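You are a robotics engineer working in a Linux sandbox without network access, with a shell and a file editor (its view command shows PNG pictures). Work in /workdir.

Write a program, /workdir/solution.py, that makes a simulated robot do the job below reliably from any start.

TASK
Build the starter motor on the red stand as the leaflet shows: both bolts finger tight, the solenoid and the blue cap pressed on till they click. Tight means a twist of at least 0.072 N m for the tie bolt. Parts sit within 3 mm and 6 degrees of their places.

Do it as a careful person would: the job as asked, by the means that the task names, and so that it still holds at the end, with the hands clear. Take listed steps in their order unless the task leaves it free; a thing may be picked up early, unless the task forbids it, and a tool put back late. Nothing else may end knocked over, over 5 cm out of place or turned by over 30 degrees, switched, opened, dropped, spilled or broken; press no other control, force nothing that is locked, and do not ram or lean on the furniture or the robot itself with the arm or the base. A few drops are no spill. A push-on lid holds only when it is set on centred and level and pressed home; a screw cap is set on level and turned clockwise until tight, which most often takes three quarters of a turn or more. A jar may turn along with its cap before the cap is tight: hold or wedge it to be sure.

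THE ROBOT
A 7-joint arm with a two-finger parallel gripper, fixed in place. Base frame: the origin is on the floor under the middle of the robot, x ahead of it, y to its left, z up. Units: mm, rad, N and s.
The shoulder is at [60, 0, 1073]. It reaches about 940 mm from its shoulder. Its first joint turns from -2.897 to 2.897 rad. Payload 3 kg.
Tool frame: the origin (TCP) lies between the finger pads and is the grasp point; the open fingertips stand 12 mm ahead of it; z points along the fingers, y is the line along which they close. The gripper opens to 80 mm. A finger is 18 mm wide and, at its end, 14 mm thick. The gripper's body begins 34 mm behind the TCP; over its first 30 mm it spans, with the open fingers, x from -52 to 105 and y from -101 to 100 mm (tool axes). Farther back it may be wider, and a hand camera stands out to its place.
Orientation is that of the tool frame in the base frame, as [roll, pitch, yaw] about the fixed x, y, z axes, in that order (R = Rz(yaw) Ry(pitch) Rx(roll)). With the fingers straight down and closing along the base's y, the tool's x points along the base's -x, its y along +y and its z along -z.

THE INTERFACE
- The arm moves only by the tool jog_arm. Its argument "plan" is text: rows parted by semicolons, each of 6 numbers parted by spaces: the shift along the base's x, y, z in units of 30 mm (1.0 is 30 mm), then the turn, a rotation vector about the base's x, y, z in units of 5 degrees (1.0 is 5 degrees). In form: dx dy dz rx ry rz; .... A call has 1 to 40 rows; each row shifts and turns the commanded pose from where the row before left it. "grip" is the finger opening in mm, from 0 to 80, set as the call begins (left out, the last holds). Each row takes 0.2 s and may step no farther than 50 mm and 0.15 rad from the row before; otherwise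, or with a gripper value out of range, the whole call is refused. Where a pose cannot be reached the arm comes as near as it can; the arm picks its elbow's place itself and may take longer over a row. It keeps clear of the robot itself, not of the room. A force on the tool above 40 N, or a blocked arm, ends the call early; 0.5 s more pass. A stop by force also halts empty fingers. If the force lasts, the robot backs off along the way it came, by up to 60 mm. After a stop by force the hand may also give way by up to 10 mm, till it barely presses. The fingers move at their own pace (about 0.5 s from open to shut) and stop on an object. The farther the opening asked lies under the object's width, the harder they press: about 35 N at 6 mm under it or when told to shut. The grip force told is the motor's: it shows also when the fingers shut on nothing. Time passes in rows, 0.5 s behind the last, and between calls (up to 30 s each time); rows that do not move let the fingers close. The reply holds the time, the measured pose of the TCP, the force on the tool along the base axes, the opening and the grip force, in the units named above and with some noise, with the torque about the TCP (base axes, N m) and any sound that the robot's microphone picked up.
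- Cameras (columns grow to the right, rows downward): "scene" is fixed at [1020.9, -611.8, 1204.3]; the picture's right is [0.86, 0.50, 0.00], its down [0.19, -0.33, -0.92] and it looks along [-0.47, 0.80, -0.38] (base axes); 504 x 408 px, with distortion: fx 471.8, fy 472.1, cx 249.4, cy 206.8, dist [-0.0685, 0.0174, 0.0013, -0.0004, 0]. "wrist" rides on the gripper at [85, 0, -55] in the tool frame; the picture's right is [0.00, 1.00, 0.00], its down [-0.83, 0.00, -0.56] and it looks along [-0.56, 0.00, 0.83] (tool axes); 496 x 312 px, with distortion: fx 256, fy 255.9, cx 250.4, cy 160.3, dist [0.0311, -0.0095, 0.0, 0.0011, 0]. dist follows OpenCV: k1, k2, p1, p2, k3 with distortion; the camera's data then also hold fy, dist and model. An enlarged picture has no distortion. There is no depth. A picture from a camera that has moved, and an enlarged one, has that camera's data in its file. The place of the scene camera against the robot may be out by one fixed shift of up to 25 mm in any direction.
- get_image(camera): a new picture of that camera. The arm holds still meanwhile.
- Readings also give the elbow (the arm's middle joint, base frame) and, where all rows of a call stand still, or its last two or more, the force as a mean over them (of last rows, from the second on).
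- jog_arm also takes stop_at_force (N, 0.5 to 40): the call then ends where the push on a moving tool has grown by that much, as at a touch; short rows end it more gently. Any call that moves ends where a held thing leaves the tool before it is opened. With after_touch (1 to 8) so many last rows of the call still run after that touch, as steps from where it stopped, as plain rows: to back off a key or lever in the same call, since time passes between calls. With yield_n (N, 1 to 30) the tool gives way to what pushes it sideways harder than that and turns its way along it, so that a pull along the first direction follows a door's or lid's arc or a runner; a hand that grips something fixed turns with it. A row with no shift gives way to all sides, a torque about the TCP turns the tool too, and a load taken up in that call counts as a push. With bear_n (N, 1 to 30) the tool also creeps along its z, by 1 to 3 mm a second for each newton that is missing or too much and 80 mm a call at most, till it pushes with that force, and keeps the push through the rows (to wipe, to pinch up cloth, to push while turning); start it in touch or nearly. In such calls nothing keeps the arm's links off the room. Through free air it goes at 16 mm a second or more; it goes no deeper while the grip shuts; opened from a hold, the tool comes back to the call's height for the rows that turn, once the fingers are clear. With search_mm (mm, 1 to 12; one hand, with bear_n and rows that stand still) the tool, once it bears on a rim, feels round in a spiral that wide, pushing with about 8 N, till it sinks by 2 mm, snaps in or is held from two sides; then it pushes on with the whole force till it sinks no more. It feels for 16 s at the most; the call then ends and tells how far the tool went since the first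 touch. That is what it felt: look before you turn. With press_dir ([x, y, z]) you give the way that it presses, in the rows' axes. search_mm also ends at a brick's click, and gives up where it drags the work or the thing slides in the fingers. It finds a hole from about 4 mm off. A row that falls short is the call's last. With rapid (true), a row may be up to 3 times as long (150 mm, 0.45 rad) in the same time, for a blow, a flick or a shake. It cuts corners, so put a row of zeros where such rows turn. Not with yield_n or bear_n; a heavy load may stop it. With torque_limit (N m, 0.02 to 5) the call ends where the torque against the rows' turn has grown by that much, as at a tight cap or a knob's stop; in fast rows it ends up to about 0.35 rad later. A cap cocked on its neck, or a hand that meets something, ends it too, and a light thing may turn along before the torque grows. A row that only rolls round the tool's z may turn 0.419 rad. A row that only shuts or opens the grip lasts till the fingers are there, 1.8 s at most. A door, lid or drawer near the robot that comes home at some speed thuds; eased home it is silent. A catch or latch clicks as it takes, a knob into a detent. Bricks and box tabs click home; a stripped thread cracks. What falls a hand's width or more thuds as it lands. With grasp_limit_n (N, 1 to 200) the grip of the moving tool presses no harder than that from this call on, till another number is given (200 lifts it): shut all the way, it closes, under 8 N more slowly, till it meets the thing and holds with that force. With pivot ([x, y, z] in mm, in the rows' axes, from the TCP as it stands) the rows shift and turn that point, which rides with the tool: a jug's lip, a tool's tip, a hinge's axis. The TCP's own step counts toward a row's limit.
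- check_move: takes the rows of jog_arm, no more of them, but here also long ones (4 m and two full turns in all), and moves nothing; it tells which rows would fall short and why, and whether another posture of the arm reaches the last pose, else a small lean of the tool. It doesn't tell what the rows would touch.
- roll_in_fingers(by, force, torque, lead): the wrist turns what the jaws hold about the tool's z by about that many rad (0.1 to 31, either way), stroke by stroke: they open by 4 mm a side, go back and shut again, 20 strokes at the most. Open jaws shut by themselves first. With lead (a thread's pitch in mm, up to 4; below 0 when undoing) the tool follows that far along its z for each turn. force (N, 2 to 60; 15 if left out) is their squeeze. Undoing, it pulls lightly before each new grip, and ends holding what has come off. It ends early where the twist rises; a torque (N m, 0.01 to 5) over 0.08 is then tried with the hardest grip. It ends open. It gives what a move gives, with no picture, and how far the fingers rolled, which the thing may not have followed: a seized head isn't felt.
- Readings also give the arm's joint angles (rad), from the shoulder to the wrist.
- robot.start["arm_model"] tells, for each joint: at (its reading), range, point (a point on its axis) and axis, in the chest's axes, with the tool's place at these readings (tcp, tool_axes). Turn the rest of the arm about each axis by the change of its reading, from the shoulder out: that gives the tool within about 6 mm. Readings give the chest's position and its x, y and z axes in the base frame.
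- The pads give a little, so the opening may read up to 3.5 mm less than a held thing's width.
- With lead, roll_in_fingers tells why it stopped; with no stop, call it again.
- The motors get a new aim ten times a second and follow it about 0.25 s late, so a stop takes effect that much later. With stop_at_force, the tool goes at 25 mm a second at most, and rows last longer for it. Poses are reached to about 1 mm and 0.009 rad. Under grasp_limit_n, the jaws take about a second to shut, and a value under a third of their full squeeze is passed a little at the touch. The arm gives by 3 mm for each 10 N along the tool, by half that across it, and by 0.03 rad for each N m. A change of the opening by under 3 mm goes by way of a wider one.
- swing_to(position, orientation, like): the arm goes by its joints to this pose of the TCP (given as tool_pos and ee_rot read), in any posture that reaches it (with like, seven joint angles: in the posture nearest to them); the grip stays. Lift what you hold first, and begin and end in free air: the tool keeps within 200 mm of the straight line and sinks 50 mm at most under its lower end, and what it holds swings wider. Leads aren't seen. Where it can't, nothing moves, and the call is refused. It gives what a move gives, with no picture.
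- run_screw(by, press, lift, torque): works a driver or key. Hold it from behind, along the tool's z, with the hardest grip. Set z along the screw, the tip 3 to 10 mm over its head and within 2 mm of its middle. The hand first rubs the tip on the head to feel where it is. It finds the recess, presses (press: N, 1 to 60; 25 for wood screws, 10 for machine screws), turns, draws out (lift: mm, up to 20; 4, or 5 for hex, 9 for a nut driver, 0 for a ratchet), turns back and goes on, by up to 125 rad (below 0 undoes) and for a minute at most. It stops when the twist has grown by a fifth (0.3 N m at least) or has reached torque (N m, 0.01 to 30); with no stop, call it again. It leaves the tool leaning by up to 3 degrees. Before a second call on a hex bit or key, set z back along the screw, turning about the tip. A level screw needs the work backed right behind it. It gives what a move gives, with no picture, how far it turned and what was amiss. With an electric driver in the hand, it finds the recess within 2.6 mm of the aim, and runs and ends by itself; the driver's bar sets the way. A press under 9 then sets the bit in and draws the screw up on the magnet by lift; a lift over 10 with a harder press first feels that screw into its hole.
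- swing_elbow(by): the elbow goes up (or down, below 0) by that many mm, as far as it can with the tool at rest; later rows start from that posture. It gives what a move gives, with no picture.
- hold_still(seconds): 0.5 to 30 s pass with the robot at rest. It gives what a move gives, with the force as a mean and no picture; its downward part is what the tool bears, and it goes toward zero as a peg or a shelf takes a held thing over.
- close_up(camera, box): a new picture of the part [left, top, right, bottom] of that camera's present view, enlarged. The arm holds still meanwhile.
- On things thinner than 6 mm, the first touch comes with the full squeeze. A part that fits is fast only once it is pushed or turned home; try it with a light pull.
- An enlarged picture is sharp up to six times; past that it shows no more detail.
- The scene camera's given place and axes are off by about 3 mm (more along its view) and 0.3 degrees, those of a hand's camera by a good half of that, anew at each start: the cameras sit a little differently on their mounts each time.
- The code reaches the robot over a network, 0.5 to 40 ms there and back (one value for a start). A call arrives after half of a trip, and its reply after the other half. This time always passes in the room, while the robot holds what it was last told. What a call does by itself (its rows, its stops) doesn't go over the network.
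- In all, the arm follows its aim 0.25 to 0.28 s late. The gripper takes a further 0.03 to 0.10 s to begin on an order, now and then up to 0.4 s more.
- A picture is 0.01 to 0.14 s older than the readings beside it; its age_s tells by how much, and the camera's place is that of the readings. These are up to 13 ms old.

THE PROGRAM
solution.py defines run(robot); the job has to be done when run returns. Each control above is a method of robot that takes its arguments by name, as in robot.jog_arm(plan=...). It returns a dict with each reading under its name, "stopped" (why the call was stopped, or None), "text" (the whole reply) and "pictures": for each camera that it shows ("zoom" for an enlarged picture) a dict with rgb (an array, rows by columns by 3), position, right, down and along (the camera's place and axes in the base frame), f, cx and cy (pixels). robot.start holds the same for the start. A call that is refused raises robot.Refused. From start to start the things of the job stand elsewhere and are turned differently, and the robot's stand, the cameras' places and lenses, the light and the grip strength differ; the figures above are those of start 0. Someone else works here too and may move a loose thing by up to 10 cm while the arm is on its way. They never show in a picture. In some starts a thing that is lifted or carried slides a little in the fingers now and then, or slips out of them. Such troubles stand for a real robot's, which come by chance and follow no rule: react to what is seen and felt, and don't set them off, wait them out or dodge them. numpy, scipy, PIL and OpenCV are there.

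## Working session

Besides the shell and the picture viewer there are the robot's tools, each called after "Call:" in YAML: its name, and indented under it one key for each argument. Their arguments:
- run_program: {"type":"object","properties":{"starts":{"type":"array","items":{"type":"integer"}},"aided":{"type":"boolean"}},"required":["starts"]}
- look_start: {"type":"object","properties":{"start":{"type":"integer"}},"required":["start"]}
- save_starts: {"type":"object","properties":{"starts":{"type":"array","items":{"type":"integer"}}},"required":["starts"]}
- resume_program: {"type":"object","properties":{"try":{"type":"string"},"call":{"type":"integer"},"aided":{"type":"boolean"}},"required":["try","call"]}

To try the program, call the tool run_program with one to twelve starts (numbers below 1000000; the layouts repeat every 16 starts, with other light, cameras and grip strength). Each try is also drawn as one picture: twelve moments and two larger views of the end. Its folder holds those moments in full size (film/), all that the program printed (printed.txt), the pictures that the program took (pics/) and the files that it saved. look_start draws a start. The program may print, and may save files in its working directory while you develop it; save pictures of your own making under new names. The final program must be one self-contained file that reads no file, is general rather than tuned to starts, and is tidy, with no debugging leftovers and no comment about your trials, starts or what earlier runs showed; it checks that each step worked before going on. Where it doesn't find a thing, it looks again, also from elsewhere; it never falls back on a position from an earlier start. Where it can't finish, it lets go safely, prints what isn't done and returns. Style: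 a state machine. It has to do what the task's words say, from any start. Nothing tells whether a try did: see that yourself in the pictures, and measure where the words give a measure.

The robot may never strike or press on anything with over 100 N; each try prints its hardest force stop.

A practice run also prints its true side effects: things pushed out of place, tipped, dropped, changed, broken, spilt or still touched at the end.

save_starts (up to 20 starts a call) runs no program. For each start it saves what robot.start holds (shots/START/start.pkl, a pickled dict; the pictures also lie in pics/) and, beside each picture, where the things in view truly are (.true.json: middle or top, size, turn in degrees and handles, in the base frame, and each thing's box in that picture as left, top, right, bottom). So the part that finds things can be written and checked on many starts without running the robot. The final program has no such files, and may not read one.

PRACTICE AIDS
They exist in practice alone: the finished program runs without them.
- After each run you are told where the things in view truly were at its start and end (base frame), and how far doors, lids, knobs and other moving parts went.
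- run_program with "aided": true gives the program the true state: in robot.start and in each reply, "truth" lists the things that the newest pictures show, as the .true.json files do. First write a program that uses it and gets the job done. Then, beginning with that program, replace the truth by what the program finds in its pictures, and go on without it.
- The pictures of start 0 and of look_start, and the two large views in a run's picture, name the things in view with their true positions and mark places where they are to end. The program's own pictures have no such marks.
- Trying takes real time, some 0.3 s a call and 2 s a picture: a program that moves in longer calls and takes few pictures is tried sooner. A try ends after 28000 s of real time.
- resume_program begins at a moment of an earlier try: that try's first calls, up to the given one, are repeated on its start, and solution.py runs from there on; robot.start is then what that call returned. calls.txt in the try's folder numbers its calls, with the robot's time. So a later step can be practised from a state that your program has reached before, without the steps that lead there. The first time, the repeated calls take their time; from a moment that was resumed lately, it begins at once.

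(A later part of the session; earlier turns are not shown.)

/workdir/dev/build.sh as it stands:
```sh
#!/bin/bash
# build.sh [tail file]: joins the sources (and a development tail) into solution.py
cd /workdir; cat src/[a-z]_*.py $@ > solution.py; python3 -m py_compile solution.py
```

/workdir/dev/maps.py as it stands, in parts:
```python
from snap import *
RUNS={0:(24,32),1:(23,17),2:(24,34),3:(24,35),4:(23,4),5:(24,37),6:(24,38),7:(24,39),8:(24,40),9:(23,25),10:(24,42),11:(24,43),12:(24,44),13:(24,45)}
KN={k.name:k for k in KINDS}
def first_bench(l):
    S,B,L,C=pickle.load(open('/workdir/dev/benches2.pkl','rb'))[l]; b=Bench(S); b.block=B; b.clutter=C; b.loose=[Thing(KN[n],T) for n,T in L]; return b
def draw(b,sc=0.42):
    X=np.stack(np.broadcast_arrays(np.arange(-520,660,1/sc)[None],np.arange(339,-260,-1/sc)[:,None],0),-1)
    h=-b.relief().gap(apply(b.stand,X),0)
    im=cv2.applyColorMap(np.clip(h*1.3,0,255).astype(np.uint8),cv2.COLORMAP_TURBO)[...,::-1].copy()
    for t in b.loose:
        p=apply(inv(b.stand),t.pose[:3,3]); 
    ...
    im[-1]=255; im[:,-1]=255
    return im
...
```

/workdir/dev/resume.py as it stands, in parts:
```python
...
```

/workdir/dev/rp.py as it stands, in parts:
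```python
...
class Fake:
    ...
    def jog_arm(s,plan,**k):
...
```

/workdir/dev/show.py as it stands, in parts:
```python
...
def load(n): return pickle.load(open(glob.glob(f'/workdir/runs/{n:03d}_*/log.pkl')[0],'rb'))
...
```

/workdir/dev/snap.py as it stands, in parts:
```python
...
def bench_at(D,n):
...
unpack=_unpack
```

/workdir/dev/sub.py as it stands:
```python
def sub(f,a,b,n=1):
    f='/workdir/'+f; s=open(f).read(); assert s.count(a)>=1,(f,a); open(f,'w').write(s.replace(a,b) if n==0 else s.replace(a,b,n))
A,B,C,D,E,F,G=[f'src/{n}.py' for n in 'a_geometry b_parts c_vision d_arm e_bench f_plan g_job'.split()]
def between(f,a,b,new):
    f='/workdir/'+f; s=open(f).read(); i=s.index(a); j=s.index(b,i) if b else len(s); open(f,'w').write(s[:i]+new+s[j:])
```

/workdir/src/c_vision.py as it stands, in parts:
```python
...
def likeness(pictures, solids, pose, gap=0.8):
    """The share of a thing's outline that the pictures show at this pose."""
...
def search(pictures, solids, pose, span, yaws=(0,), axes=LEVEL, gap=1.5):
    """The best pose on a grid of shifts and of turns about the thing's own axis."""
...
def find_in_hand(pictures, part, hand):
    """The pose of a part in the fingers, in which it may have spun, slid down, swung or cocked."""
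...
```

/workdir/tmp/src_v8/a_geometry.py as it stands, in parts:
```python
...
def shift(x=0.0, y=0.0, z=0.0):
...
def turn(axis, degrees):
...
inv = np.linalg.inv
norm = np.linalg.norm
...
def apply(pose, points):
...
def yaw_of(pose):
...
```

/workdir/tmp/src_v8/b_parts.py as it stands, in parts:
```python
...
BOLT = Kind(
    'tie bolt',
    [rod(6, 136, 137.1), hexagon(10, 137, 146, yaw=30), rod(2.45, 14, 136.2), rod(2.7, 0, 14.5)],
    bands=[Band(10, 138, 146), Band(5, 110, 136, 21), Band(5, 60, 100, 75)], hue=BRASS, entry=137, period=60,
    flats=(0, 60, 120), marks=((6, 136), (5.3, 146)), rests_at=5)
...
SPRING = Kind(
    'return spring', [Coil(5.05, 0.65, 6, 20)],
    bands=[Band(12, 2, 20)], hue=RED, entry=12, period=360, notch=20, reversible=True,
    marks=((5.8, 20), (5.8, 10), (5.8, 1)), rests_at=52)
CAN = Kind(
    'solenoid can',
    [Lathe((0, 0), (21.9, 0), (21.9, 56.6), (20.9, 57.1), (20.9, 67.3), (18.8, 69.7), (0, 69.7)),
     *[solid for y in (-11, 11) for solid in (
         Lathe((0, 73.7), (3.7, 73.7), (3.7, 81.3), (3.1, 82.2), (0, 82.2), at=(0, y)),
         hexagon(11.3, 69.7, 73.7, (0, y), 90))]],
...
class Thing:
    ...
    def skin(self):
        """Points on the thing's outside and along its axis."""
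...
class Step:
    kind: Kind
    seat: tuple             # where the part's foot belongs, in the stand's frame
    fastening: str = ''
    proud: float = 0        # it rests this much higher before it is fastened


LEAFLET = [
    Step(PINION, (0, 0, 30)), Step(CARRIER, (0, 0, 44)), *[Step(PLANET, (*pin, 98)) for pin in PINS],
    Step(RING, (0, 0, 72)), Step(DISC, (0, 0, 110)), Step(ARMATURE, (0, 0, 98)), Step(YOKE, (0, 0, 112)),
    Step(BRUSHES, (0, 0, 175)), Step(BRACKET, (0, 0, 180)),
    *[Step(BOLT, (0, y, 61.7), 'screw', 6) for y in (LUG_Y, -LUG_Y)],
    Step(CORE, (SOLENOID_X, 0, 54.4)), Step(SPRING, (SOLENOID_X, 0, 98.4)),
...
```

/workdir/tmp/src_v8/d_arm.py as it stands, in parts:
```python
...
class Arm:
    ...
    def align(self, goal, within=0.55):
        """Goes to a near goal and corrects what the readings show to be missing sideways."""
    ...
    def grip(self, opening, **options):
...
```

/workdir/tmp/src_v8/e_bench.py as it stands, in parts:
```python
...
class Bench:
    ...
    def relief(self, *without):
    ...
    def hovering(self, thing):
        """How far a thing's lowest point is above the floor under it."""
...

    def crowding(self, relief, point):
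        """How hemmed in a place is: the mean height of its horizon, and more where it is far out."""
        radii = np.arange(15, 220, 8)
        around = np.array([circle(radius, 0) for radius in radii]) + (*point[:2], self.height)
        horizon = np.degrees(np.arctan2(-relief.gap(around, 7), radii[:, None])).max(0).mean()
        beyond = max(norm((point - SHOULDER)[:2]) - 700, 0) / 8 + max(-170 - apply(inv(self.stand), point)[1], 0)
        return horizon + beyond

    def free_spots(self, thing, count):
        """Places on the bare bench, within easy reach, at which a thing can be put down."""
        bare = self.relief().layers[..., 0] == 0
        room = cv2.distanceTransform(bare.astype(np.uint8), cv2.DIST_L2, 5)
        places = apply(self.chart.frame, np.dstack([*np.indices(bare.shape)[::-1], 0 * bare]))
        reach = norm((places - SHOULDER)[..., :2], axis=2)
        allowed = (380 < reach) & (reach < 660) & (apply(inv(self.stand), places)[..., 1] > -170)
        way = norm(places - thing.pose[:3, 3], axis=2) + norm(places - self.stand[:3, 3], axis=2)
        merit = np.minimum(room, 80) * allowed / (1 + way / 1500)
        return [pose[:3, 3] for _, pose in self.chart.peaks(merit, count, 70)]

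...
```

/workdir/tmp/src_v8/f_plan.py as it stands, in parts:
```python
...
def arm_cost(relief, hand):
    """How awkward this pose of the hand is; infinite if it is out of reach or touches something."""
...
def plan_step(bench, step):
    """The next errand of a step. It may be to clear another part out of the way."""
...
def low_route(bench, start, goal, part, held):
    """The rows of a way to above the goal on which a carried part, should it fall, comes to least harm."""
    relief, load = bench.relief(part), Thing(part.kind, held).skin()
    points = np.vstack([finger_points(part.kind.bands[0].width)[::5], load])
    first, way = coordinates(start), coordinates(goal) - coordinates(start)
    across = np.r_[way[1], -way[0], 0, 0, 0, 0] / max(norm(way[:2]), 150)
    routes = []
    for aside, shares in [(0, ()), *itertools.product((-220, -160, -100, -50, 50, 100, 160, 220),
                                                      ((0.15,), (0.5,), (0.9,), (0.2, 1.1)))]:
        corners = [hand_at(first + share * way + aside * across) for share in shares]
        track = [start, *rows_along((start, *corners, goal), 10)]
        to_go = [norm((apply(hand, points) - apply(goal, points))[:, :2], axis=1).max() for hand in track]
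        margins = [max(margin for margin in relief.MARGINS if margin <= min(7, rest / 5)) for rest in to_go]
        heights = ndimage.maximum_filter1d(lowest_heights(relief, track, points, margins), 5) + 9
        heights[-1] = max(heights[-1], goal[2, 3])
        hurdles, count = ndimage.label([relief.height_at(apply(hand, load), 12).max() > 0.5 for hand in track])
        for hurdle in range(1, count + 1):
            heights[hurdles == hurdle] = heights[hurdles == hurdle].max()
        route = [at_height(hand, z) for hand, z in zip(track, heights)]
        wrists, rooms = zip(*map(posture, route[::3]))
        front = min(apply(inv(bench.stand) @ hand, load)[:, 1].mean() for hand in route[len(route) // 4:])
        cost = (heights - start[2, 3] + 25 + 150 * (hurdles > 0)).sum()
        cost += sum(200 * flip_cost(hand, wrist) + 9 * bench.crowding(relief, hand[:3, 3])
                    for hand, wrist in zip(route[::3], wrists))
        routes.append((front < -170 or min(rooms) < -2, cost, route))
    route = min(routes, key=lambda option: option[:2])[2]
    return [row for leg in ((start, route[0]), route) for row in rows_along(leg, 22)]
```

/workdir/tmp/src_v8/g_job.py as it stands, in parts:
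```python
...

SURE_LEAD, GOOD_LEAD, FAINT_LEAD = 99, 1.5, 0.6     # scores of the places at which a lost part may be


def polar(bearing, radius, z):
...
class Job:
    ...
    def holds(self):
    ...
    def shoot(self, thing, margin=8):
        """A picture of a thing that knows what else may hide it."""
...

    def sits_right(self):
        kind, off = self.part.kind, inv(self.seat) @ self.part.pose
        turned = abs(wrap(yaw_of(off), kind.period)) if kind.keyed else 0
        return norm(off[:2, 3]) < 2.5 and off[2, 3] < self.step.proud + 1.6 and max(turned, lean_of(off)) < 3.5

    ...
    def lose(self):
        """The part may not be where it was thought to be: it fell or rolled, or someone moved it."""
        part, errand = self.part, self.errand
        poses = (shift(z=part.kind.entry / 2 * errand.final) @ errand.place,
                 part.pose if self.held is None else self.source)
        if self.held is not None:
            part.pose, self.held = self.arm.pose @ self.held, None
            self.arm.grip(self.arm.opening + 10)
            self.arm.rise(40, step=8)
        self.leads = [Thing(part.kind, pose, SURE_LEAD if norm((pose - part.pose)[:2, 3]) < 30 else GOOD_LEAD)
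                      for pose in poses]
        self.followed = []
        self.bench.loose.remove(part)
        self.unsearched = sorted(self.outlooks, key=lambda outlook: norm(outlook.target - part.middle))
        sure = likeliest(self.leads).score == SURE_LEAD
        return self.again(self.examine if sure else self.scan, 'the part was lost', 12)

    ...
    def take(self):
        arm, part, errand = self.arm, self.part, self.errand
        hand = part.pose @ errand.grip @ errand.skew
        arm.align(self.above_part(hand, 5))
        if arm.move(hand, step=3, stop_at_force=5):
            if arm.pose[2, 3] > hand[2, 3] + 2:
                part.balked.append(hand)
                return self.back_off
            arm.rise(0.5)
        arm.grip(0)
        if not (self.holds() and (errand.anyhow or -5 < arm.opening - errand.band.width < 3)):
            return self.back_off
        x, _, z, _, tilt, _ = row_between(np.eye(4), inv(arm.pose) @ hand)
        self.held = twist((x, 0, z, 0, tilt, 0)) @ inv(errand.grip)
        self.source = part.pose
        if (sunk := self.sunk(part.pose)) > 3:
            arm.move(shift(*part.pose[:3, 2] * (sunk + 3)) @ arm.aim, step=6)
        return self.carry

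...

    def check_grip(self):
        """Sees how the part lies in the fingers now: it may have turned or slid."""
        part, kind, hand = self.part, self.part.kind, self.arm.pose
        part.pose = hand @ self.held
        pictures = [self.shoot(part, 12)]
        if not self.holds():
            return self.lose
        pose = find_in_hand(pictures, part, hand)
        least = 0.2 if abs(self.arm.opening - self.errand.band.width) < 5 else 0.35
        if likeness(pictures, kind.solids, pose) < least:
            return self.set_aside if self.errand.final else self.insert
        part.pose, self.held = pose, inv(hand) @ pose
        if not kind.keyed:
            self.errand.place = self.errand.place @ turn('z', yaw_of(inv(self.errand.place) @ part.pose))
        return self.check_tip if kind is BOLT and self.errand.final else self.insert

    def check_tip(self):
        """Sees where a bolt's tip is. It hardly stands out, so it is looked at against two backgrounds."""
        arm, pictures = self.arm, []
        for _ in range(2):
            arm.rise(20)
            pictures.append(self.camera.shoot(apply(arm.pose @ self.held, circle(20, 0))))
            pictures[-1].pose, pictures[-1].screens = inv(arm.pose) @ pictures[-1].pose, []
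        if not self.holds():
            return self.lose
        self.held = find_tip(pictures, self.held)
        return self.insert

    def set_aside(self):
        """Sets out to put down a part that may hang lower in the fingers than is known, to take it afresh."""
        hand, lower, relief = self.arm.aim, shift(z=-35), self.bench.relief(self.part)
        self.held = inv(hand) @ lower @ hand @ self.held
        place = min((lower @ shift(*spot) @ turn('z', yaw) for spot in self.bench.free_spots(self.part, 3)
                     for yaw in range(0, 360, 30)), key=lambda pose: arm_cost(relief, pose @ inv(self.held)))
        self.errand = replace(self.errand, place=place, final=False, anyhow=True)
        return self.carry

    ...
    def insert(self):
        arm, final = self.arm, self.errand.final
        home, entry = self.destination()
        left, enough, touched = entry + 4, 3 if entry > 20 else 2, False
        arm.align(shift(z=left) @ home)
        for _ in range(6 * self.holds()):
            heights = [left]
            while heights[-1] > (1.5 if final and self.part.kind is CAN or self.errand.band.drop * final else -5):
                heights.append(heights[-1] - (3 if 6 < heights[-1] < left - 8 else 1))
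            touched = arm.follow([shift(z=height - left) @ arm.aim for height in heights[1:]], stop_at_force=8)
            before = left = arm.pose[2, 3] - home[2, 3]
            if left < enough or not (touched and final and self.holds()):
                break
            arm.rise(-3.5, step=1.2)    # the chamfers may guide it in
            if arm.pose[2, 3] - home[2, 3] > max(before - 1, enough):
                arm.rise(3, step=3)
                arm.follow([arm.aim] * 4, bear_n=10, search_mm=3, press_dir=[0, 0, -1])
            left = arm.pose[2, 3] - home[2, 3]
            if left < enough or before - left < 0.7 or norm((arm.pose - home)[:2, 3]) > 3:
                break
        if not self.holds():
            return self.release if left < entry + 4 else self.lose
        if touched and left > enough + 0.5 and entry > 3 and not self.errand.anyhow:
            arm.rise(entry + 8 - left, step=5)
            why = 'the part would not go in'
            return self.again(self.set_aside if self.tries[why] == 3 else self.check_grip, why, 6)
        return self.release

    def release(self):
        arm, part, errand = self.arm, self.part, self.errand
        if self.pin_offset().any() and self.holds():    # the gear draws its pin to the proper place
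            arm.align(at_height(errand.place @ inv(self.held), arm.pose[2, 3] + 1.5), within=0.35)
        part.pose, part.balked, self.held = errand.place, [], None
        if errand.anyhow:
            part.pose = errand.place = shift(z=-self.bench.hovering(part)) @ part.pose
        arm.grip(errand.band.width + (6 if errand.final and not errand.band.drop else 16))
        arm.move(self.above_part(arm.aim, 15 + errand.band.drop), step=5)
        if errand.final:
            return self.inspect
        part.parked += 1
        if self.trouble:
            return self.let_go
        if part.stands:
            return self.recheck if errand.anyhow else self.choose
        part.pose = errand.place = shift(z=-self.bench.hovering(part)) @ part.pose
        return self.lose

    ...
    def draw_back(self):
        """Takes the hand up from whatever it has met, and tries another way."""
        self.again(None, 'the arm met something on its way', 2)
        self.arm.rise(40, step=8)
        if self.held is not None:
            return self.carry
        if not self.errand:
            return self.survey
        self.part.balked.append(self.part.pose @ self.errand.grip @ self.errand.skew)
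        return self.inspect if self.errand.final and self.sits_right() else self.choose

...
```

View /workdir/tmp/m.png

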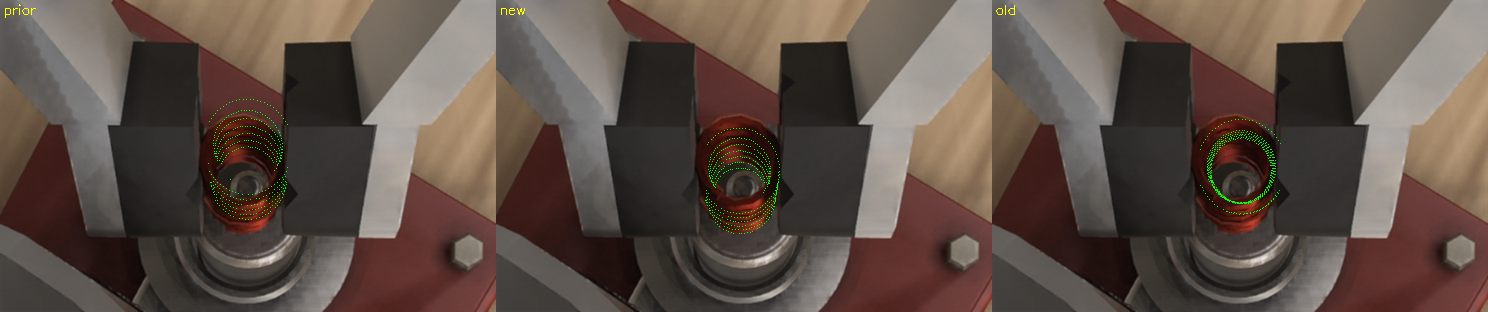

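```bash
cd /workdir/dev; cat p7.py; python3 - <<'E'
from sub import *
between(G,"    def check_grip(self):","    def check_tip(self):",'''    def check_grip(self):
        part, errand = self.part, self.errand
        if not self.holds():
            return self.lose
        if not self.makes_out_grip():
            return self.set_aside if errand.final else self.insert
        if not part.kind.keyed:
            errand.place = errand.place @ turn('z', yaw_of(inv(errand.place) @ part.pose))
        return self.check_tip if part.kind is BOLT and errand.final else self.insert

''')
sub(G,'''    def sits_right(self):''','''    def makes_out_grip(self):
        """Sees how the part lies in the fingers now, as it may have turned or slid. Returns whether it could."""
        part, hand = self.part, self.arm.pose
        part.pose = hand @ self.held
        pictures = [self.shoot(part, 12)]
        pose = find_in_hand(pictures, part, hand)
        least = 0.2 if abs(self.arm.opening - self.errand.band.width) < 5 else 0.35
        if seen := likeness(pictures, part.kind.solids, pose) > least:
            part.pose, self.held = pose, inv(hand) @ pose
        return seen

    def sits_right(self):''')
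between(G,"        hand, lower, relief = self.arm.aim","        return self.carry",'''        place, relief = self.errand.place, self.bench.relief(self.part)
        if self.errand.final:
            place = min((shift(*spot) @ turn('z', yaw) for spot in self.bench.free_spots(self.part, 3)
                         for yaw in range(0, 360, 30)), key=lambda pose: arm_cost(relief, pose @ inv(self.held)))
        self.held = self.held @ inv(place) @ shift(z=-MOST_SAG) @ place
        self.errand = replace(self.errand, place=place, final=False, anyhow=True)
''')
sub(G,'''# scores of the places at which a lost part may be
''','''# scores of the places at which a lost part may be
MOST_SAG = 40       # a part that has slipped, and was caught again, may hang this much lower
''')
sub(G,'''        arm.align(shift(z=left) @ home)
''','''        short = final and (self.part.kind is CAN or self.errand.band.drop)
        lowest = 1.5 if short else -5 - MOST_SAG * self.errand.anyhow
        arm.align(shift(z=left) @ home)
''')
sub(G,"while heights[-1] > (1.5 if final and self.part.kind is CAN or self.errand.band.drop * final else -5):","while heights[-1] > lowest:")
sub(G,'''        if errand.anyhow:
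            part.pose = errand.place = shift(z=-self.bench.hovering(part)) @ part.pose
''','')
sub(G,'''        if self.held is not None:
            return self.carry
        if not self.errand:''','''        if self.held is not None:
            return self.carry if self.errand.anyhow or not self.holds() or self.makes_out_grip() else self.set_aside
        if not self.errand:''')
E
grep -n "def set_aside" -A12 ../src/g_job.py; grep -n "def check_grip" -A14 ../src/g_job.py
```

```text
from p1 import *
def bend(hand):
    w,_=posture(hand); return np.degrees(np.arctan2(w[:3,2]@hand[:3,2],-w[:3,0]@hand[:3,2]))
for l in map(int,sys.argv[1:]):
    b=first_bench(l); out=''
    for i,st in enumerate(LEAFLET):
        if i>=13 and i<16:
            e=plan_step(b,st); t=e.part
            h0,h1=t.pose@e.grip@e.skew,e.place@e.grip
            t0=time.time(); R=low_route(b,h0,shift(z=st.kind.entry+8)@h1,t,inv(e.grip))
            out+=f' | {st.kind.name[-6:]} c{e.cost:.0f} lean {180-lean_of(h0):.0f} bend {bend(h0):.0f}>{bend(h1):.0f} min {min(map(bend,R)):.0f} top {max((r@inv(e.grip))[2,3] for r in R)-b.height:.0f} n{len(R)} {time.time()-t0:.1f}s'+('' if e.final else ' PARK')
        t=next(t for t in b.loose if t.kind is st.kind)
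        t.pose=b.stand@shift(*st.seat); b.loose.remove(t); b.fitted.append(t)
    print(l,out,flush=True)
489:    def set_aside(self):
490-        """Sets out to put down a part that may hang lower in the fingers than is known, to take it afresh."""
491-        place, relief = self.errand.place, self.bench.relief(self.part)
492-        if self.errand.final:
493-            place = min((shift(*spot) @ turn('z', yaw) for spot in self.bench.free_spots(self.part, 3)
494-                         for yaw in range(0, 360, 30)), key=lambda pose: arm_cost(relief, pose @ inv(self.held)))
495-        self.held = self.held @ inv(place) @ shift(z=-MOST_SAG) @ place
496-        self.errand = replace(self.errand, place=place, final=False, anyhow=True)
497-        return self.carry
498-
499-    # ------------------------------------------------------------------------ states: fitting a part
500-
501-    def insert(self):
467:    def check_grip(self):
468-        part, errand = self.part, self.errand
469-        if not self.holds():
470-            return self.lose
471-        if not self.makes_out_grip():
472-            return self.set_aside if errand.final else self.insert
473-        if not part.kind.keyed:
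474-            errand.place = errand.place @ turn('z', yaw_of(inv(errand.place) @ part.pose))
475-        return self.check_tip if part.kind is BOLT and errand.final else self.insert
476-
477-    def check_tip(self):
478-        """Sees where a bolt's tip is. It hardly stands out, so it is looked at against two backgrounds."""
479-        arm, pictures = self.arm, []
480-        for _ in range(2):
481-            arm.rise(20)
```

```bash
cd /workdir/dev; cat > p8.py <<'E'
"""p8.py LAYOUTS: how far in front the routes run"""
from p1 import *
for l in map(int,sys.argv[1:]):
    b=first_bench(l); out=''
    for i,st in enumerate(LEAFLET):
        if i in (7,8,10,11,12,13,14,15,16):
            e=plan_step(b,st); t=e.part
            h0,h1=t.pose@e.grip@e.skew,e.place@e.grip
            if t.kind.rests_at and t.kind is not SPRING: h0=shift(z=55-t.kind.rests_at)@h0
            R=low_route(b,h0,shift(z=st.kind.entry-st.proud+8)@h1,t,inv(e.grip))
            P=np.array([(inv(b.stand)@r@inv(e.grip))[:3,3] for r in R]); k=P[:,1].argmin()
            out+=f' | {st.kind.name[-4:]} y{P[0,1]:.0f}>{P[k,1]:.0f}@{P[k,2]:.0f}'
        t=e.part if i in (11,12) else next(t for t in b.loose if t.kind is st.kind)
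        t.pose=b.stand@shift(*st.seat); b.loose.remove(t); b.fitted.append(t)
    print(l,out,flush=True)
E
python3 p8.py 0 1 2 3 13 5 6 7 > ../tmp/p8a.txt & 
sleep 8; python3 - <<'E'
from sub import *
sub(F,'''        front = min(apply(inv(bench.stand) @ hand, load)[:, 1].mean() for hand in route[len(route) // 4:])
        cost = (heights - start[2, 3] + 25 + 150 * (hurdles > 0)).sum()
''','''        _, y, z = np.transpose([apply(inv(bench.stand) @ hand, load.mean(0)) for hand in route])
        cost = (heights - start[2, 3] + 25 + 150 * (hurdles > 0) + np.maximum(-30 - y, 0) * z / 80).sum()
''')
sub(F,"routes.append((front < -170 or min(rooms) < -2, cost, route))","routes.append((y[len(y) // 4:].min() < -170 or min(rooms) < -2, cost, route))")
E
python3 p8.py 0 1 2 3 13 5 6 7 > ../tmp/p8b.txt; wait; cat ../tmp/p8a.txt; echo; cat ../tmp/p8b.txt
```

```text
0  | ture y64>-159@9 | yoke y-27>-171@13 | cket y-180>-180@9 | bolt y64>37@207 | bolt y64>-135@9 | core y-226>-226@9 | ring y9>-160@22 |  can y-6>-6@9 |  cap y85>-81@9
1  | ture y64>-159@9 | yoke y-5>-5@9 | cket y114>-0@223 | bolt y64>37@208 | bolt y64>-132@9 | core y-99>-99@9 | ring y-2>-163@58 |  can y-136>-136@9 |  cap y-58>-161@9
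2  | ture y64>-159@9 | yoke y136>-0@225 | cket y-28>-169@9 | bolt y64>37@207 | bolt y64>-132@9 | core y112>-0@90 | ring y22>-101@45 |  can y-4>-4@10 |  cap y122>-98@10
3  | ture y64>-159@9 | yoke y108>-0@223 | cket y138>-0@223 | bolt y64>37@207 | bolt y64>-134@9 | core y-64>-64@9 | ring y34>-159@21 |  can y-86>-86@9 |  cap y-33>-33@9
13  | ture y63>-159@9 | yoke y66>-0@223 | cket y36>-0@222 | bolt y63>37@207 | bolt y63>-132@9 | core y-65>-65@9 | ring y6>-0@121 |  can y142>-21@12 |  cap y131>-147@9
5  | ture y64>-159@9 | yoke y235>-0@223 | cket y0>-160@14 | bolt y64>37@207 | bolt y64>-132@9 | core y-112>-112@9 | ring y-2>-161@40 |  can y-86>-86@9 |  cap y-180>-180@9
6  | ture y64>-159@9 | yoke y87>-0@223 | cket y143>-0@224 | bolt y64>37@207 | bolt y64>-134@9 | core y-121>-121@9 | ring y25>-160@16 |  can y-69>-69@9 |  cap y-191>-191@9
7  | ture y64>-101@9 | yoke y-109>-141@9 | cket y-147>-164@9 | bolt y64>37@207 | bolt y64>-134@9 | core y48>-0@89 | ring y34>-102@37 |  can y108>-7@134 |  cap y-24>-112@12

0  | ture y64>-119@9 | yoke y-27>-38@19 | cket y-180>-180@9 | bolt y64>37@207 | bolt y64>-37@209 | core y-226>-226@9 | ring y9>-160@22 |  can y-6>-6@9 |  cap y85>-81@9
1  | ture y64>-118@9 | yoke y-5>-5@9 | cket y114>-0@223 | bolt y64>37@208 | bolt y64>-37@214 | core y-99>-99@9 | ring y-2>-163@58 |  can y-136>-136@9 |  cap y-58>-104@153
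2  | ture y64>-100@9 | yoke y136>-0@225 | cket y-28>-169@9 | bolt y64>37@207 | bolt y64>-37@214 | core y112>-0@90 | ring y22>-0@225 |  can y-4>-4@10 |  cap y122>-14@212
3  | ture y64>-100@9 | yoke y108>-0@223 | cket y138>-0@223 | bolt y64>37@207 | bolt y64>-134@9 | core y-64>-64@9 | ring y34>-159@21 |  can y-86>-86@9 |  cap y-33>-33@9
13  | ture y63>-0@135 | yoke y66>-0@223 | cket y36>-0@222 | bolt y63>37@207 | bolt y63>-37@213 | core y-65>-65@9 | ring y6>-0@121 |  can y142>-21@12 |  cap y131>-0@223
5  | ture y64>-0@136 | yoke y235>-0@223 | cket y0>-0@223 | bolt y64>37@207 | bolt y64>-37@213 | core y-112>-112@9 | ring y-2>-2@80 |  can y-86>-86@9 |  cap y-180>-180@9
6  | ture y64>-118@9 | yoke y87>-0@223 | cket y143>-0@224 | bolt y64>37@207 | bolt y64>-134@9 | core y-121>-121@9 | ring y25>-0@226 |  can y-69>-69@9 |  cap y-191>-191@9
7  | ture y64>-1@81 | yoke y-109>-141@9 | cket y-147>-164@9 | bolt y64>37@207 | bolt y64>-37@213 | core y48>-0@89 | ring y34>-0@225 |  can y108>-7@134 |  cap y-24>-24@12
```

```bash
cd /workdir/dev; cat > f1.py <<'E'
"""f1.py: every fall: where it began and where the part came to rest"""
from snap import *
import re
rows=[]
for f in sorted(glob.glob('/workdir/runs/0*_start*/log.pkl')):
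    try: D=pickle.load(open(f,'rb')); S=D['snaps']; E={e[0]:e for e in D['errs']}
    except Exception: continue
    txt=open(f.replace('pkl','txt')).read()
    for m in re.finditer(r'#(\d+) jog_arm[^\n]*left the tool',txt):
        n=int(m[1])
        try:
            b,e,held=bench_at(D,n-1); pose=inv(b.stand)@E[n][4]@held
        except Exception as x: continue
        rest=txt[m.end():]; stop=re.search(r'\n(CHOOSE|RECHECK|INSPECT|END)',rest)
        bs=re.findall(r'best \d+ (0\.\d+) stand\[([^\]]*)\] lean (\d+)',rest[:stop.start()] if stop else '')
        k=e.part.kind; mid=apply(pose,(0,0,k.height/2)); low=Thing(k,pose).skin()[:,2].min()
        src=apply(inv(b.stand),e.part.middle)
        if bs and float(bs[-1][0])>0.27:
            v=np.array(bs[-1][1].split(),float); T=shift(*v[:3]); T[:3,:3]=Rotation.from_euler('xyz',v[3:],degrees=True).as_matrix()
            end=apply(T,(0,0,k.height/2)); s=f'-> {end.round()} lean {bs[-1][2]} d={norm((end-mid)[:2]):.0f}'
        else: s='-> ?'
        rows.append((k.name,low,f'{f[14:26]} at {mid[:2].round()} gone {norm((src-mid)[:2]):.0f} low {low:.0f} {s}'))
    del D
for r in sorted(rows): print(r[0][-8:],r[2].replace('_start','/').replace('.','').replace('  ',' ').replace('/lo','').replace('/l',''))
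E
timeout 550 python3 f1.py
```

```text
ing disc 026/34/ at [ 143 -130] gone 116 low 10 -> ?
ing disc 037/128 at [161 -85] gone 198 low 13 -> [229 -47  6] lean 0 d=78
ing disc 031/92/ at [178 -0] gone 60 low 24 -> [200 49  7] lean 0 d=54
ing disc 027/51/ at [184 32] gone 147 low 25 -> [249 42  7] lean 0 d=66
ing disc 027/49/ at [ 7 105] gone 128 low 58 -> [ 50 119  6] lean 0 d=46
ing disc 037/120 at [118 22] gone 58 low 130 -> [139 20  7] lean 0 d=21
ing disc 037/126 at [119 -14] gone 268 low 135 -> [153 -16  6] lean 0 d=35
ush ring 027/56/ at [ 196 -113] gone 193 low 10 -> [239 -96  7] lean 1 d=46
ush ring 030/73/ at [176 136] gone 8 low 56 -> [184 135  8] lean 1 d=8
ush ring 030/73/ at [165 136] gone 19 low 58 -> [189 136  8] lean 1 d=25
ush ring 027/59/ at [ 15 -106] gone 1 low 71 -> [ 17 -101  8] lean 1 d=5
ush ring 027/59/ at [ 12 -102] gone 415 low 155 -> [ 12 -109  8] lean 1 d=7
ush ring 036/111 at [  0 -101] gone 70 low 183 -> [ -2 -104  8] lean 0 d=4
ush ring 027/59/ at [ 11 -104] gone 5 low 194 -> [ 15 -107  8] lean 0 d=5
ush ring 035/98/ at [85 4] gone 207 low 217 -> [137  7  8] lean 1 d=53
eld yoke 033/102 at [130 243] gone 2 low 38 -> [136 240 30] lean 90 d=7
eld yoke 036/111 at [-96 -16] gone 1 low 125 -> [-103 -12  34] lean 0 d=9
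eld yoke 036/116 at [ 11 104] gone 57 low 213 -> [-35 127 30] lean 91 d=51
eld yoke 033/104 at [ 11 -57] gone 216 low 216 -> [ -74 -134  34] lean 0 d=115
eld yoke 037/120 at [ 20 -29] gone 265 low 220 -> [ 76 -101  34] lean 0 d=92
on drive 033/104 at [-138 -70] gone 102 low 13 -> [-216 -107  31] lean 0 d=87
on drive 031/81/ at [-87 -89] gone 117 low 54 -> [-124 -129  30] lean 0 d=54
 carrier 036/116 at [-309 -108] gone 92 low 10 -> [-347 -64  15] lean 71 d=58
 carrier 033/100 at [-96 -42] gone 264 low 29 -> [-125 -61  15] lean 72 d=34
 carrier 031/84/ at [5 1] gone 10 low 54 -> ?
 carrier 031/92/ at [-33 -99] gone 117 low 59 -> [ -48 -123  16] lean 71 d=28
 carrier 036/111 at [ 2 -68] gone 53 low 99 -> [-13 -92 16] lean 71 d=28
net gear 031/83/ at [-209 -135] gone 13 low 25 -> [-222 -136  6] lean 4 d=13
net gear 027/61/ at [-116 -44] gone 137 low 37 -> [-165 -68  6] lean 0 d=55
net gear 037/125 at [-159 -63] gone 98 low 57 -> [-206 -97  6] lean 2 d=58
net gear 033/98/ at [-100 -34] gone 92 low 75 -> [-108  -8  6] lean 1 d=28
net gear 037/121 at [ 2 71] gone 99 low 117 -> [ 4 103  6] lean 0 d=32
net gear 033/100 at [-19 -60] gone 88 low 118 -> [-26 -78  6] lean 0 d=19
 bracket 027/61/ at [169 25] gone 102 low 37 -> [232 34 14] lean 1 d=64
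n spring 031/95/ at [-105 -124] gone 195 low 8 -> [-145 -71  11] lean 0 d=67
n spring 036/112 at [55 1] gone 276 low 153 -> [ 63 -66 18] lean 1 d=67
ing gear 033/109 at [ 10 -109] gone 1 low 103 -> [ -7 -116  22] lean 0 d=19
noid can 031/92/ at [ -65 -147] gone 288 low 8 -> [ -73 -111  41] lean 0 d=37
noid can 031/80/ at [183 -5] gone 93 low 55 -> [-28 -4 44] lean 103 d=212
noid can 031/80/ at [140 -8] gone 25 low 206 -> [364 92 21] lean 90 d=245
oid core 037/121 at [336 -62] gone 119 low 10 -> [ 386 -103  11] lean 90 d=64
oid core 036/116 at [74 2] gone 111 low 90 -> [136 31 11] lean 91 d=68
oid core 031/92/ at [107 -2] gone 222 low 93 -> [147 -4 29] lean 0 d=40
tie bolt 027/56/ at [ 3 114] gone 191 low 13 -> [72 95 5] lean 89 d=71
tie bolt 037/120 at [ -61 -118] gone 250 low 17 -> [ -48 -124  3] lean 88 d=14
tie bolt 037/125 at [-10 -92] gone 270 low 112 -> ?
```

```bash
cd /workdir/dev; python3 - <<'E'
from sub import *
sub(F,'''        _, y, z = np.transpose([apply(inv(bench.stand) @ hand, load.mean(0)) for hand in route])
        cost = (heights - start[2, 3] + 25 + 150 * (hurdles > 0) + np.maximum(-30 - y, 0) * z / 80).sum()
''','''        inside = bench.inside(np.array([apply(hand, load.mean(0)) for hand in route]))
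        brink = np.maximum(100 + 0.75 * part.kind.size - inside, 0)
        cost = (heights - start[2, 3] + 25 + 150 * (hurdles > 0) + 2 * brink).sum()
''')
sub(F,"routes.append((y[len(y) // 4:].min() < -170 or min(rooms) < -2, cost, route))","routes.append((inside[len(route) // 4:].min() < 70 or min(rooms) < -2, cost, route))")
sub(E,'''    def crowding(self''','''    def inside(self, points):
        """How far the points are from the bench's front edge."""
        return apply(inv(self.stand), points)[..., 1] - self.FRONT

    def crowding(self''')
sub(E,"max(-170 - apply(inv(self.stand), point)[1], 0)","max(70 - self.inside(point), 0)")
sub(E,"(apply(inv(self.stand), places)[..., 1] > -170)","(self.inside(places) > 70)")
sub(E,'''in the stand's frame

    def __init__(self, stand):''','''in the stand's frame
    FRONT = -240

    def __init__(self, stand):''')
E
python3 p8.py 0 1 2 3 > ../tmp/p8a.txt & python3 p8.py 13 5 6 7 > ../tmp/p8b.txt; wait; cat ../tmp/p8a.txt ../tmp/p8b.txt
```

```text
0  | ture y64>-101@9 | yoke y-27>-87@19 | cket y-180>-180@9 | bolt y64>37@207 | bolt y64>-37@209 | core y-226>-226@9 | ring y9>-160@22 |  can y-6>-6@9 |  cap y85>-81@9
1  | ture y64>-101@9 | yoke y-5>-5@9 | cket y114>-0@223 | bolt y64>37@208 | bolt y64>-37@214 | core y-99>-99@9 | ring y-2>-163@58 |  can y-136>-136@9 |  cap y-58>-104@153
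2  | ture y64>-100@9 | yoke y136>-0@225 | cket y-28>-113@29 | bolt y64>37@207 | bolt y64>-37@214 | core y112>-0@90 | ring y22>-101@45 |  can y-4>-4@10 |  cap y122>-98@10
3  | ture y64>-100@9 | yoke y108>-0@223 | cket y138>-0@223 | bolt y64>37@207 | bolt y64>-37@209 | core y-64>-64@9 | ring y34>-159@21 |  can y-86>-86@9 |  cap y-33>-33@9
13  | ture y63>-0@135 | yoke y66>-0@223 | cket y36>-0@222 | bolt y63>37@207 | bolt y63>-37@213 | core y-65>-65@9 | ring y6>-0@121 |  can y142>-21@12 |  cap y131>-147@9
5  | ture y64>-0@136 | yoke y235>-0@223 | cket y0>-0@223 | bolt y64>37@207 | bolt y64>-37@213 | core y-112>-112@9 | ring y-2>-2@80 |  can y-86>-86@9 |  cap y-180>-180@9
6  | ture y64>-101@9 | yoke y87>-0@223 | cket y143>-0@224 | bolt y64>37@207 | bolt y64>-37@209 | core y-121>-121@9 | ring y25>-160@16 |  can y-69>-69@9 |  cap y-191>-191@9
7  | ture y64>-1@81 | yoke y-109>-117@9 | cket y-147>-147@9 | bolt y64>37@207 | bolt y64>-37@213 | core y48>-0@89 | ring y34>-102@37 |  can y108>-7@134 |  cap y-24>-112@12
```

```bash
cd /workdir/dev; python3 - <<'E'
from sub import *
sub(G,"'the arm met something on its way', 2)","'the arm met something on its way', 3)")
E
python3 resume.py 37 124 200 - tick_off 11
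```

```text
draw_back 12
```

Call:
resume_program:
  try: "037_start124"
  call: 200

```text
start 124: the program ran to its end; ended at 527 s after 56 calls; force stops 1, the hardest at 41 N; side effects: none; picture: runs/038_start124/film.png
truly, at the start (base frame, mm): pinion drive middle [482.0, 272.0, 770.0], turned 5.0 degrees; planet carrier middle [486.0, 76.0, 772.0], turned -154.0 degrees; planet gear middle [772.0, 150.0, 746.0], turned 122.0 degrees; planet gear middle [570.0, 64.0, 746.0], turned 105.0 degrees; ring gear middle [458.0, -107.0, 762.0], turned -117.0 degrees; bearing disc middle [685.0, -266.0, 746.0], turned 154.0 degrees; rewound armature middle [694.0, 220.0, 822.0], turned -90.0 degrees; field yoke middle [687.0, -361.0, 774.0], turned -171.0 degrees; brush ring middle [717.0, -450.0, 748.0], turned 152.0 degrees; rear bracket middle [530.0, -244.0, 754.0], turned -168.0 degrees; solenoid core middle [526.0, -370.0, 768.0], turned -138.0 degrees; return spring middle [658.0, 156.0, 802.0], turned -83.0 degrees; tie bolt middle [696.0, 164.0, 818.0], turned -90.0 degrees; tie bolt middle [696.0, 116.0, 818.0], turned -90.0 degrees; solenoid can middle [759.0, -82.0, 781.0], turned 84.0 degrees; dust cap middle [714.0, -160.0, 747.0], turned -21.0 degrees
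truly, at the end (base frame, mm): planet carrier middle [630.0, -65.0, 816.0], turned 152.0 degrees; planet gear middle [644.0, -64.0, 844.0], turned 49.0 degrees; planet gear middle [622.0, -53.0, 844.0], turned -21.0 degrees; ring gear middle [631.0, -65.0, 835.0], turned -142.0 degrees; bearing disc middle [630.0, -65.0, 856.0], turned -146.0 degrees; rewound armature middle [694.0, 220.0, 822.0], turned -90.0 degrees; field yoke middle [687.0, -361.0, 774.0], turned -171.0 degrees; brush ring middle [717.0, -450.0, 748.0], turned 152.0 degrees; rear bracket middle [530.0, -244.0, 754.0], turned -168.0 degrees; solenoid core middle [526.0, -370.0, 768.0], turned -138.0 degrees; return spring middle [658.0, 156.0, 802.0], turned -83.0 degrees; tie bolt middle [696.0, 164.0, 818.0], turned -90.0 degrees; tie bolt middle [696.0, 116.0, 818.0], turned -90.0 degrees; solenoid can middle [529.0, 68.0, 781.0], turned 103.0 degrees; dust cap middle [714.0, -160.0, 747.0], turned -21.0 degrees; leaflet middle [913.0, -156.0, 873.0], turned -89.0 degrees
Stopped at the bearing disc: None.
Not done: bearing disc, armature, field yoke, brush ring, rear bracket, tie bolt, tie bolt, solenoid core, return spring, solenoid can, blue cap
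```

```bash
cd /workdir/dev; ./w.sh 38 124 200 222 a | cut -c1-170; ./build.sh dev/t_log.py
```

```text
#201 hold_still 1 {'seconds': 0.5} p=[676.4, 41.0, 825.6] F=[0.0, 1.6, 0.8] w=6.9
DRAW_BACK ring gear call=202
AGAIN the arm met something on its way
#203 9 t=414.1 p=[676.3, 40.9, 865.5] F=[-0.4, 0.0, -5.1] w=6.9
see [0] 0.13 stand[-103.5 47.0 65.9 -1.6 0.3 177.5] grip[1.0 -1.1 10.6 0.1 0.0 -0.1]
see [0] 0.21 stand[-99.4 38.0 66.6 4.4 4.3 177.5] grip[4.6 0.1 10.1 -0.2 7.3 -0.0]
see [0] 0.20 stand[-99.7 38.6 66.4 3.2 3.6 177.4] grip[5.2 0.1 10.1 -0.1 5.9 -0.0]
see [0] 0.25 stand[-100.5 40.8 51.1 0.1 1.8 177.3] grip[6.3 0.1 25.3 0.2 2.3 -0.0]
see [0] 0.23 stand[-100.7 41.2 52.0 -0.7 1.2 177.3] grip[6.7 0.1 24.3 0.3 1.3 -0.0]
see [0] 0.13 stand[-103.5 47.0 65.9 -1.6 0.3 177.5] grip[1.0 -1.1 10.6 0.1 0.0 -0.1]
SET_ASIDE ring gear call=204
CARRY ring gear call=204
#205 16 t=423.9 p=[522.1, 68.1, 837.8] F=[0.3, 0.6, -5.8] w=6.9
#206 4 t=425.2 p=[522.3, 68.1, 836.5] F=[-0.3, -0.2, -4.3] w=6.9
INSERT ring gear call=206
#207 4 t=426.6 p=[522.2, 68.0, 832.4] F=[0.0, -0.2, -3.8] w=6.9
#208 4 t=427.9 p=[522.5, 69.0, 832.1] F=[0.9, -0.4, -4.8] w=6.9
#209 40 F8 p=[522.9, 69.0, 825.5] F=[-1.5, -0.9, -2.1] w=6.9  row 11: TOUCH
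RELEASE ring gear call=209
#210 2 {'grip': 60.0} p=[523.5, 69.0, 825.8] F=[0.5, -0.3, 0.0] w=60.1
#211 8 t=434.1 p=[523.0, 69.1, 848.5] F=[-0.3, -0.5, -0.2] w=60.1
RECHECK ring gear call=211
#212 4 t=435.6 p=[522.9, 69.7, 881.9] F=[0.7, 0.8, -0.2] w=60.1
#213 14 {'grip': 80.0} p=[652.3, -80.4, 912.4] F=[-0.7, 0.7, 0.3] w=80.0
INSPECT planet gear call=213
#215 15 {'grip': 80.0} p=[645.1, -57.3, 912.3] F=[-0.6, -0.1, -0.9] w=80.0
see [1, 2] 0.55 stand[12.5 -6.8 98.0 -0.0 0.0 -57.0]
see [1, 2] 0.62 stand[0.0 0.0 44.1 -0.0 0.0 2.4]
see [1, 2] 0.47 stand[-0.5 14.1 97.8 0.0 0.0 -55.9]
see [1, 2] 0.57 stand[-12.1 -7.6 98.1 0.0 -0.0 8.9]
TICK_OFF planet gear call=216
CHOOSE ring gear call=216
LOCATE ring gear call=216
#217 13 {'grip': 80.0} p=[467.4, -96.9, 874.0] F=[0.1, 0.8, 0.7] w=80.0
see [3] 0.69 stand[42.8 -172.5 -0.0 -0.0 -0.0 0.0]
APPROACH ring gear call=218
ring gear cost 3.7 tilt 10 lean 10>10 partlean 0>0 w60 z35 open 74.0 skew 0,0
#219 9 {'grip': 74.0} p=[458.5, -105.4, 813.2] F=[-0.1, -0.1, 0.0] w=74.1
see [4] 0.69 stand[42.8 -172.4 -0.1 -0.0 -0.0 0.0]
TAKE ring gear call=220
#221 4 t=457.4 p=[458.5, -105.6, 803.0] F=[0.1, -0.4, 0.6] w=74.1
#222 4 t=458.7 p=[458.2, -106.7, 803.1] F=[0.3, 0.1, -0.4] w=74.1
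```

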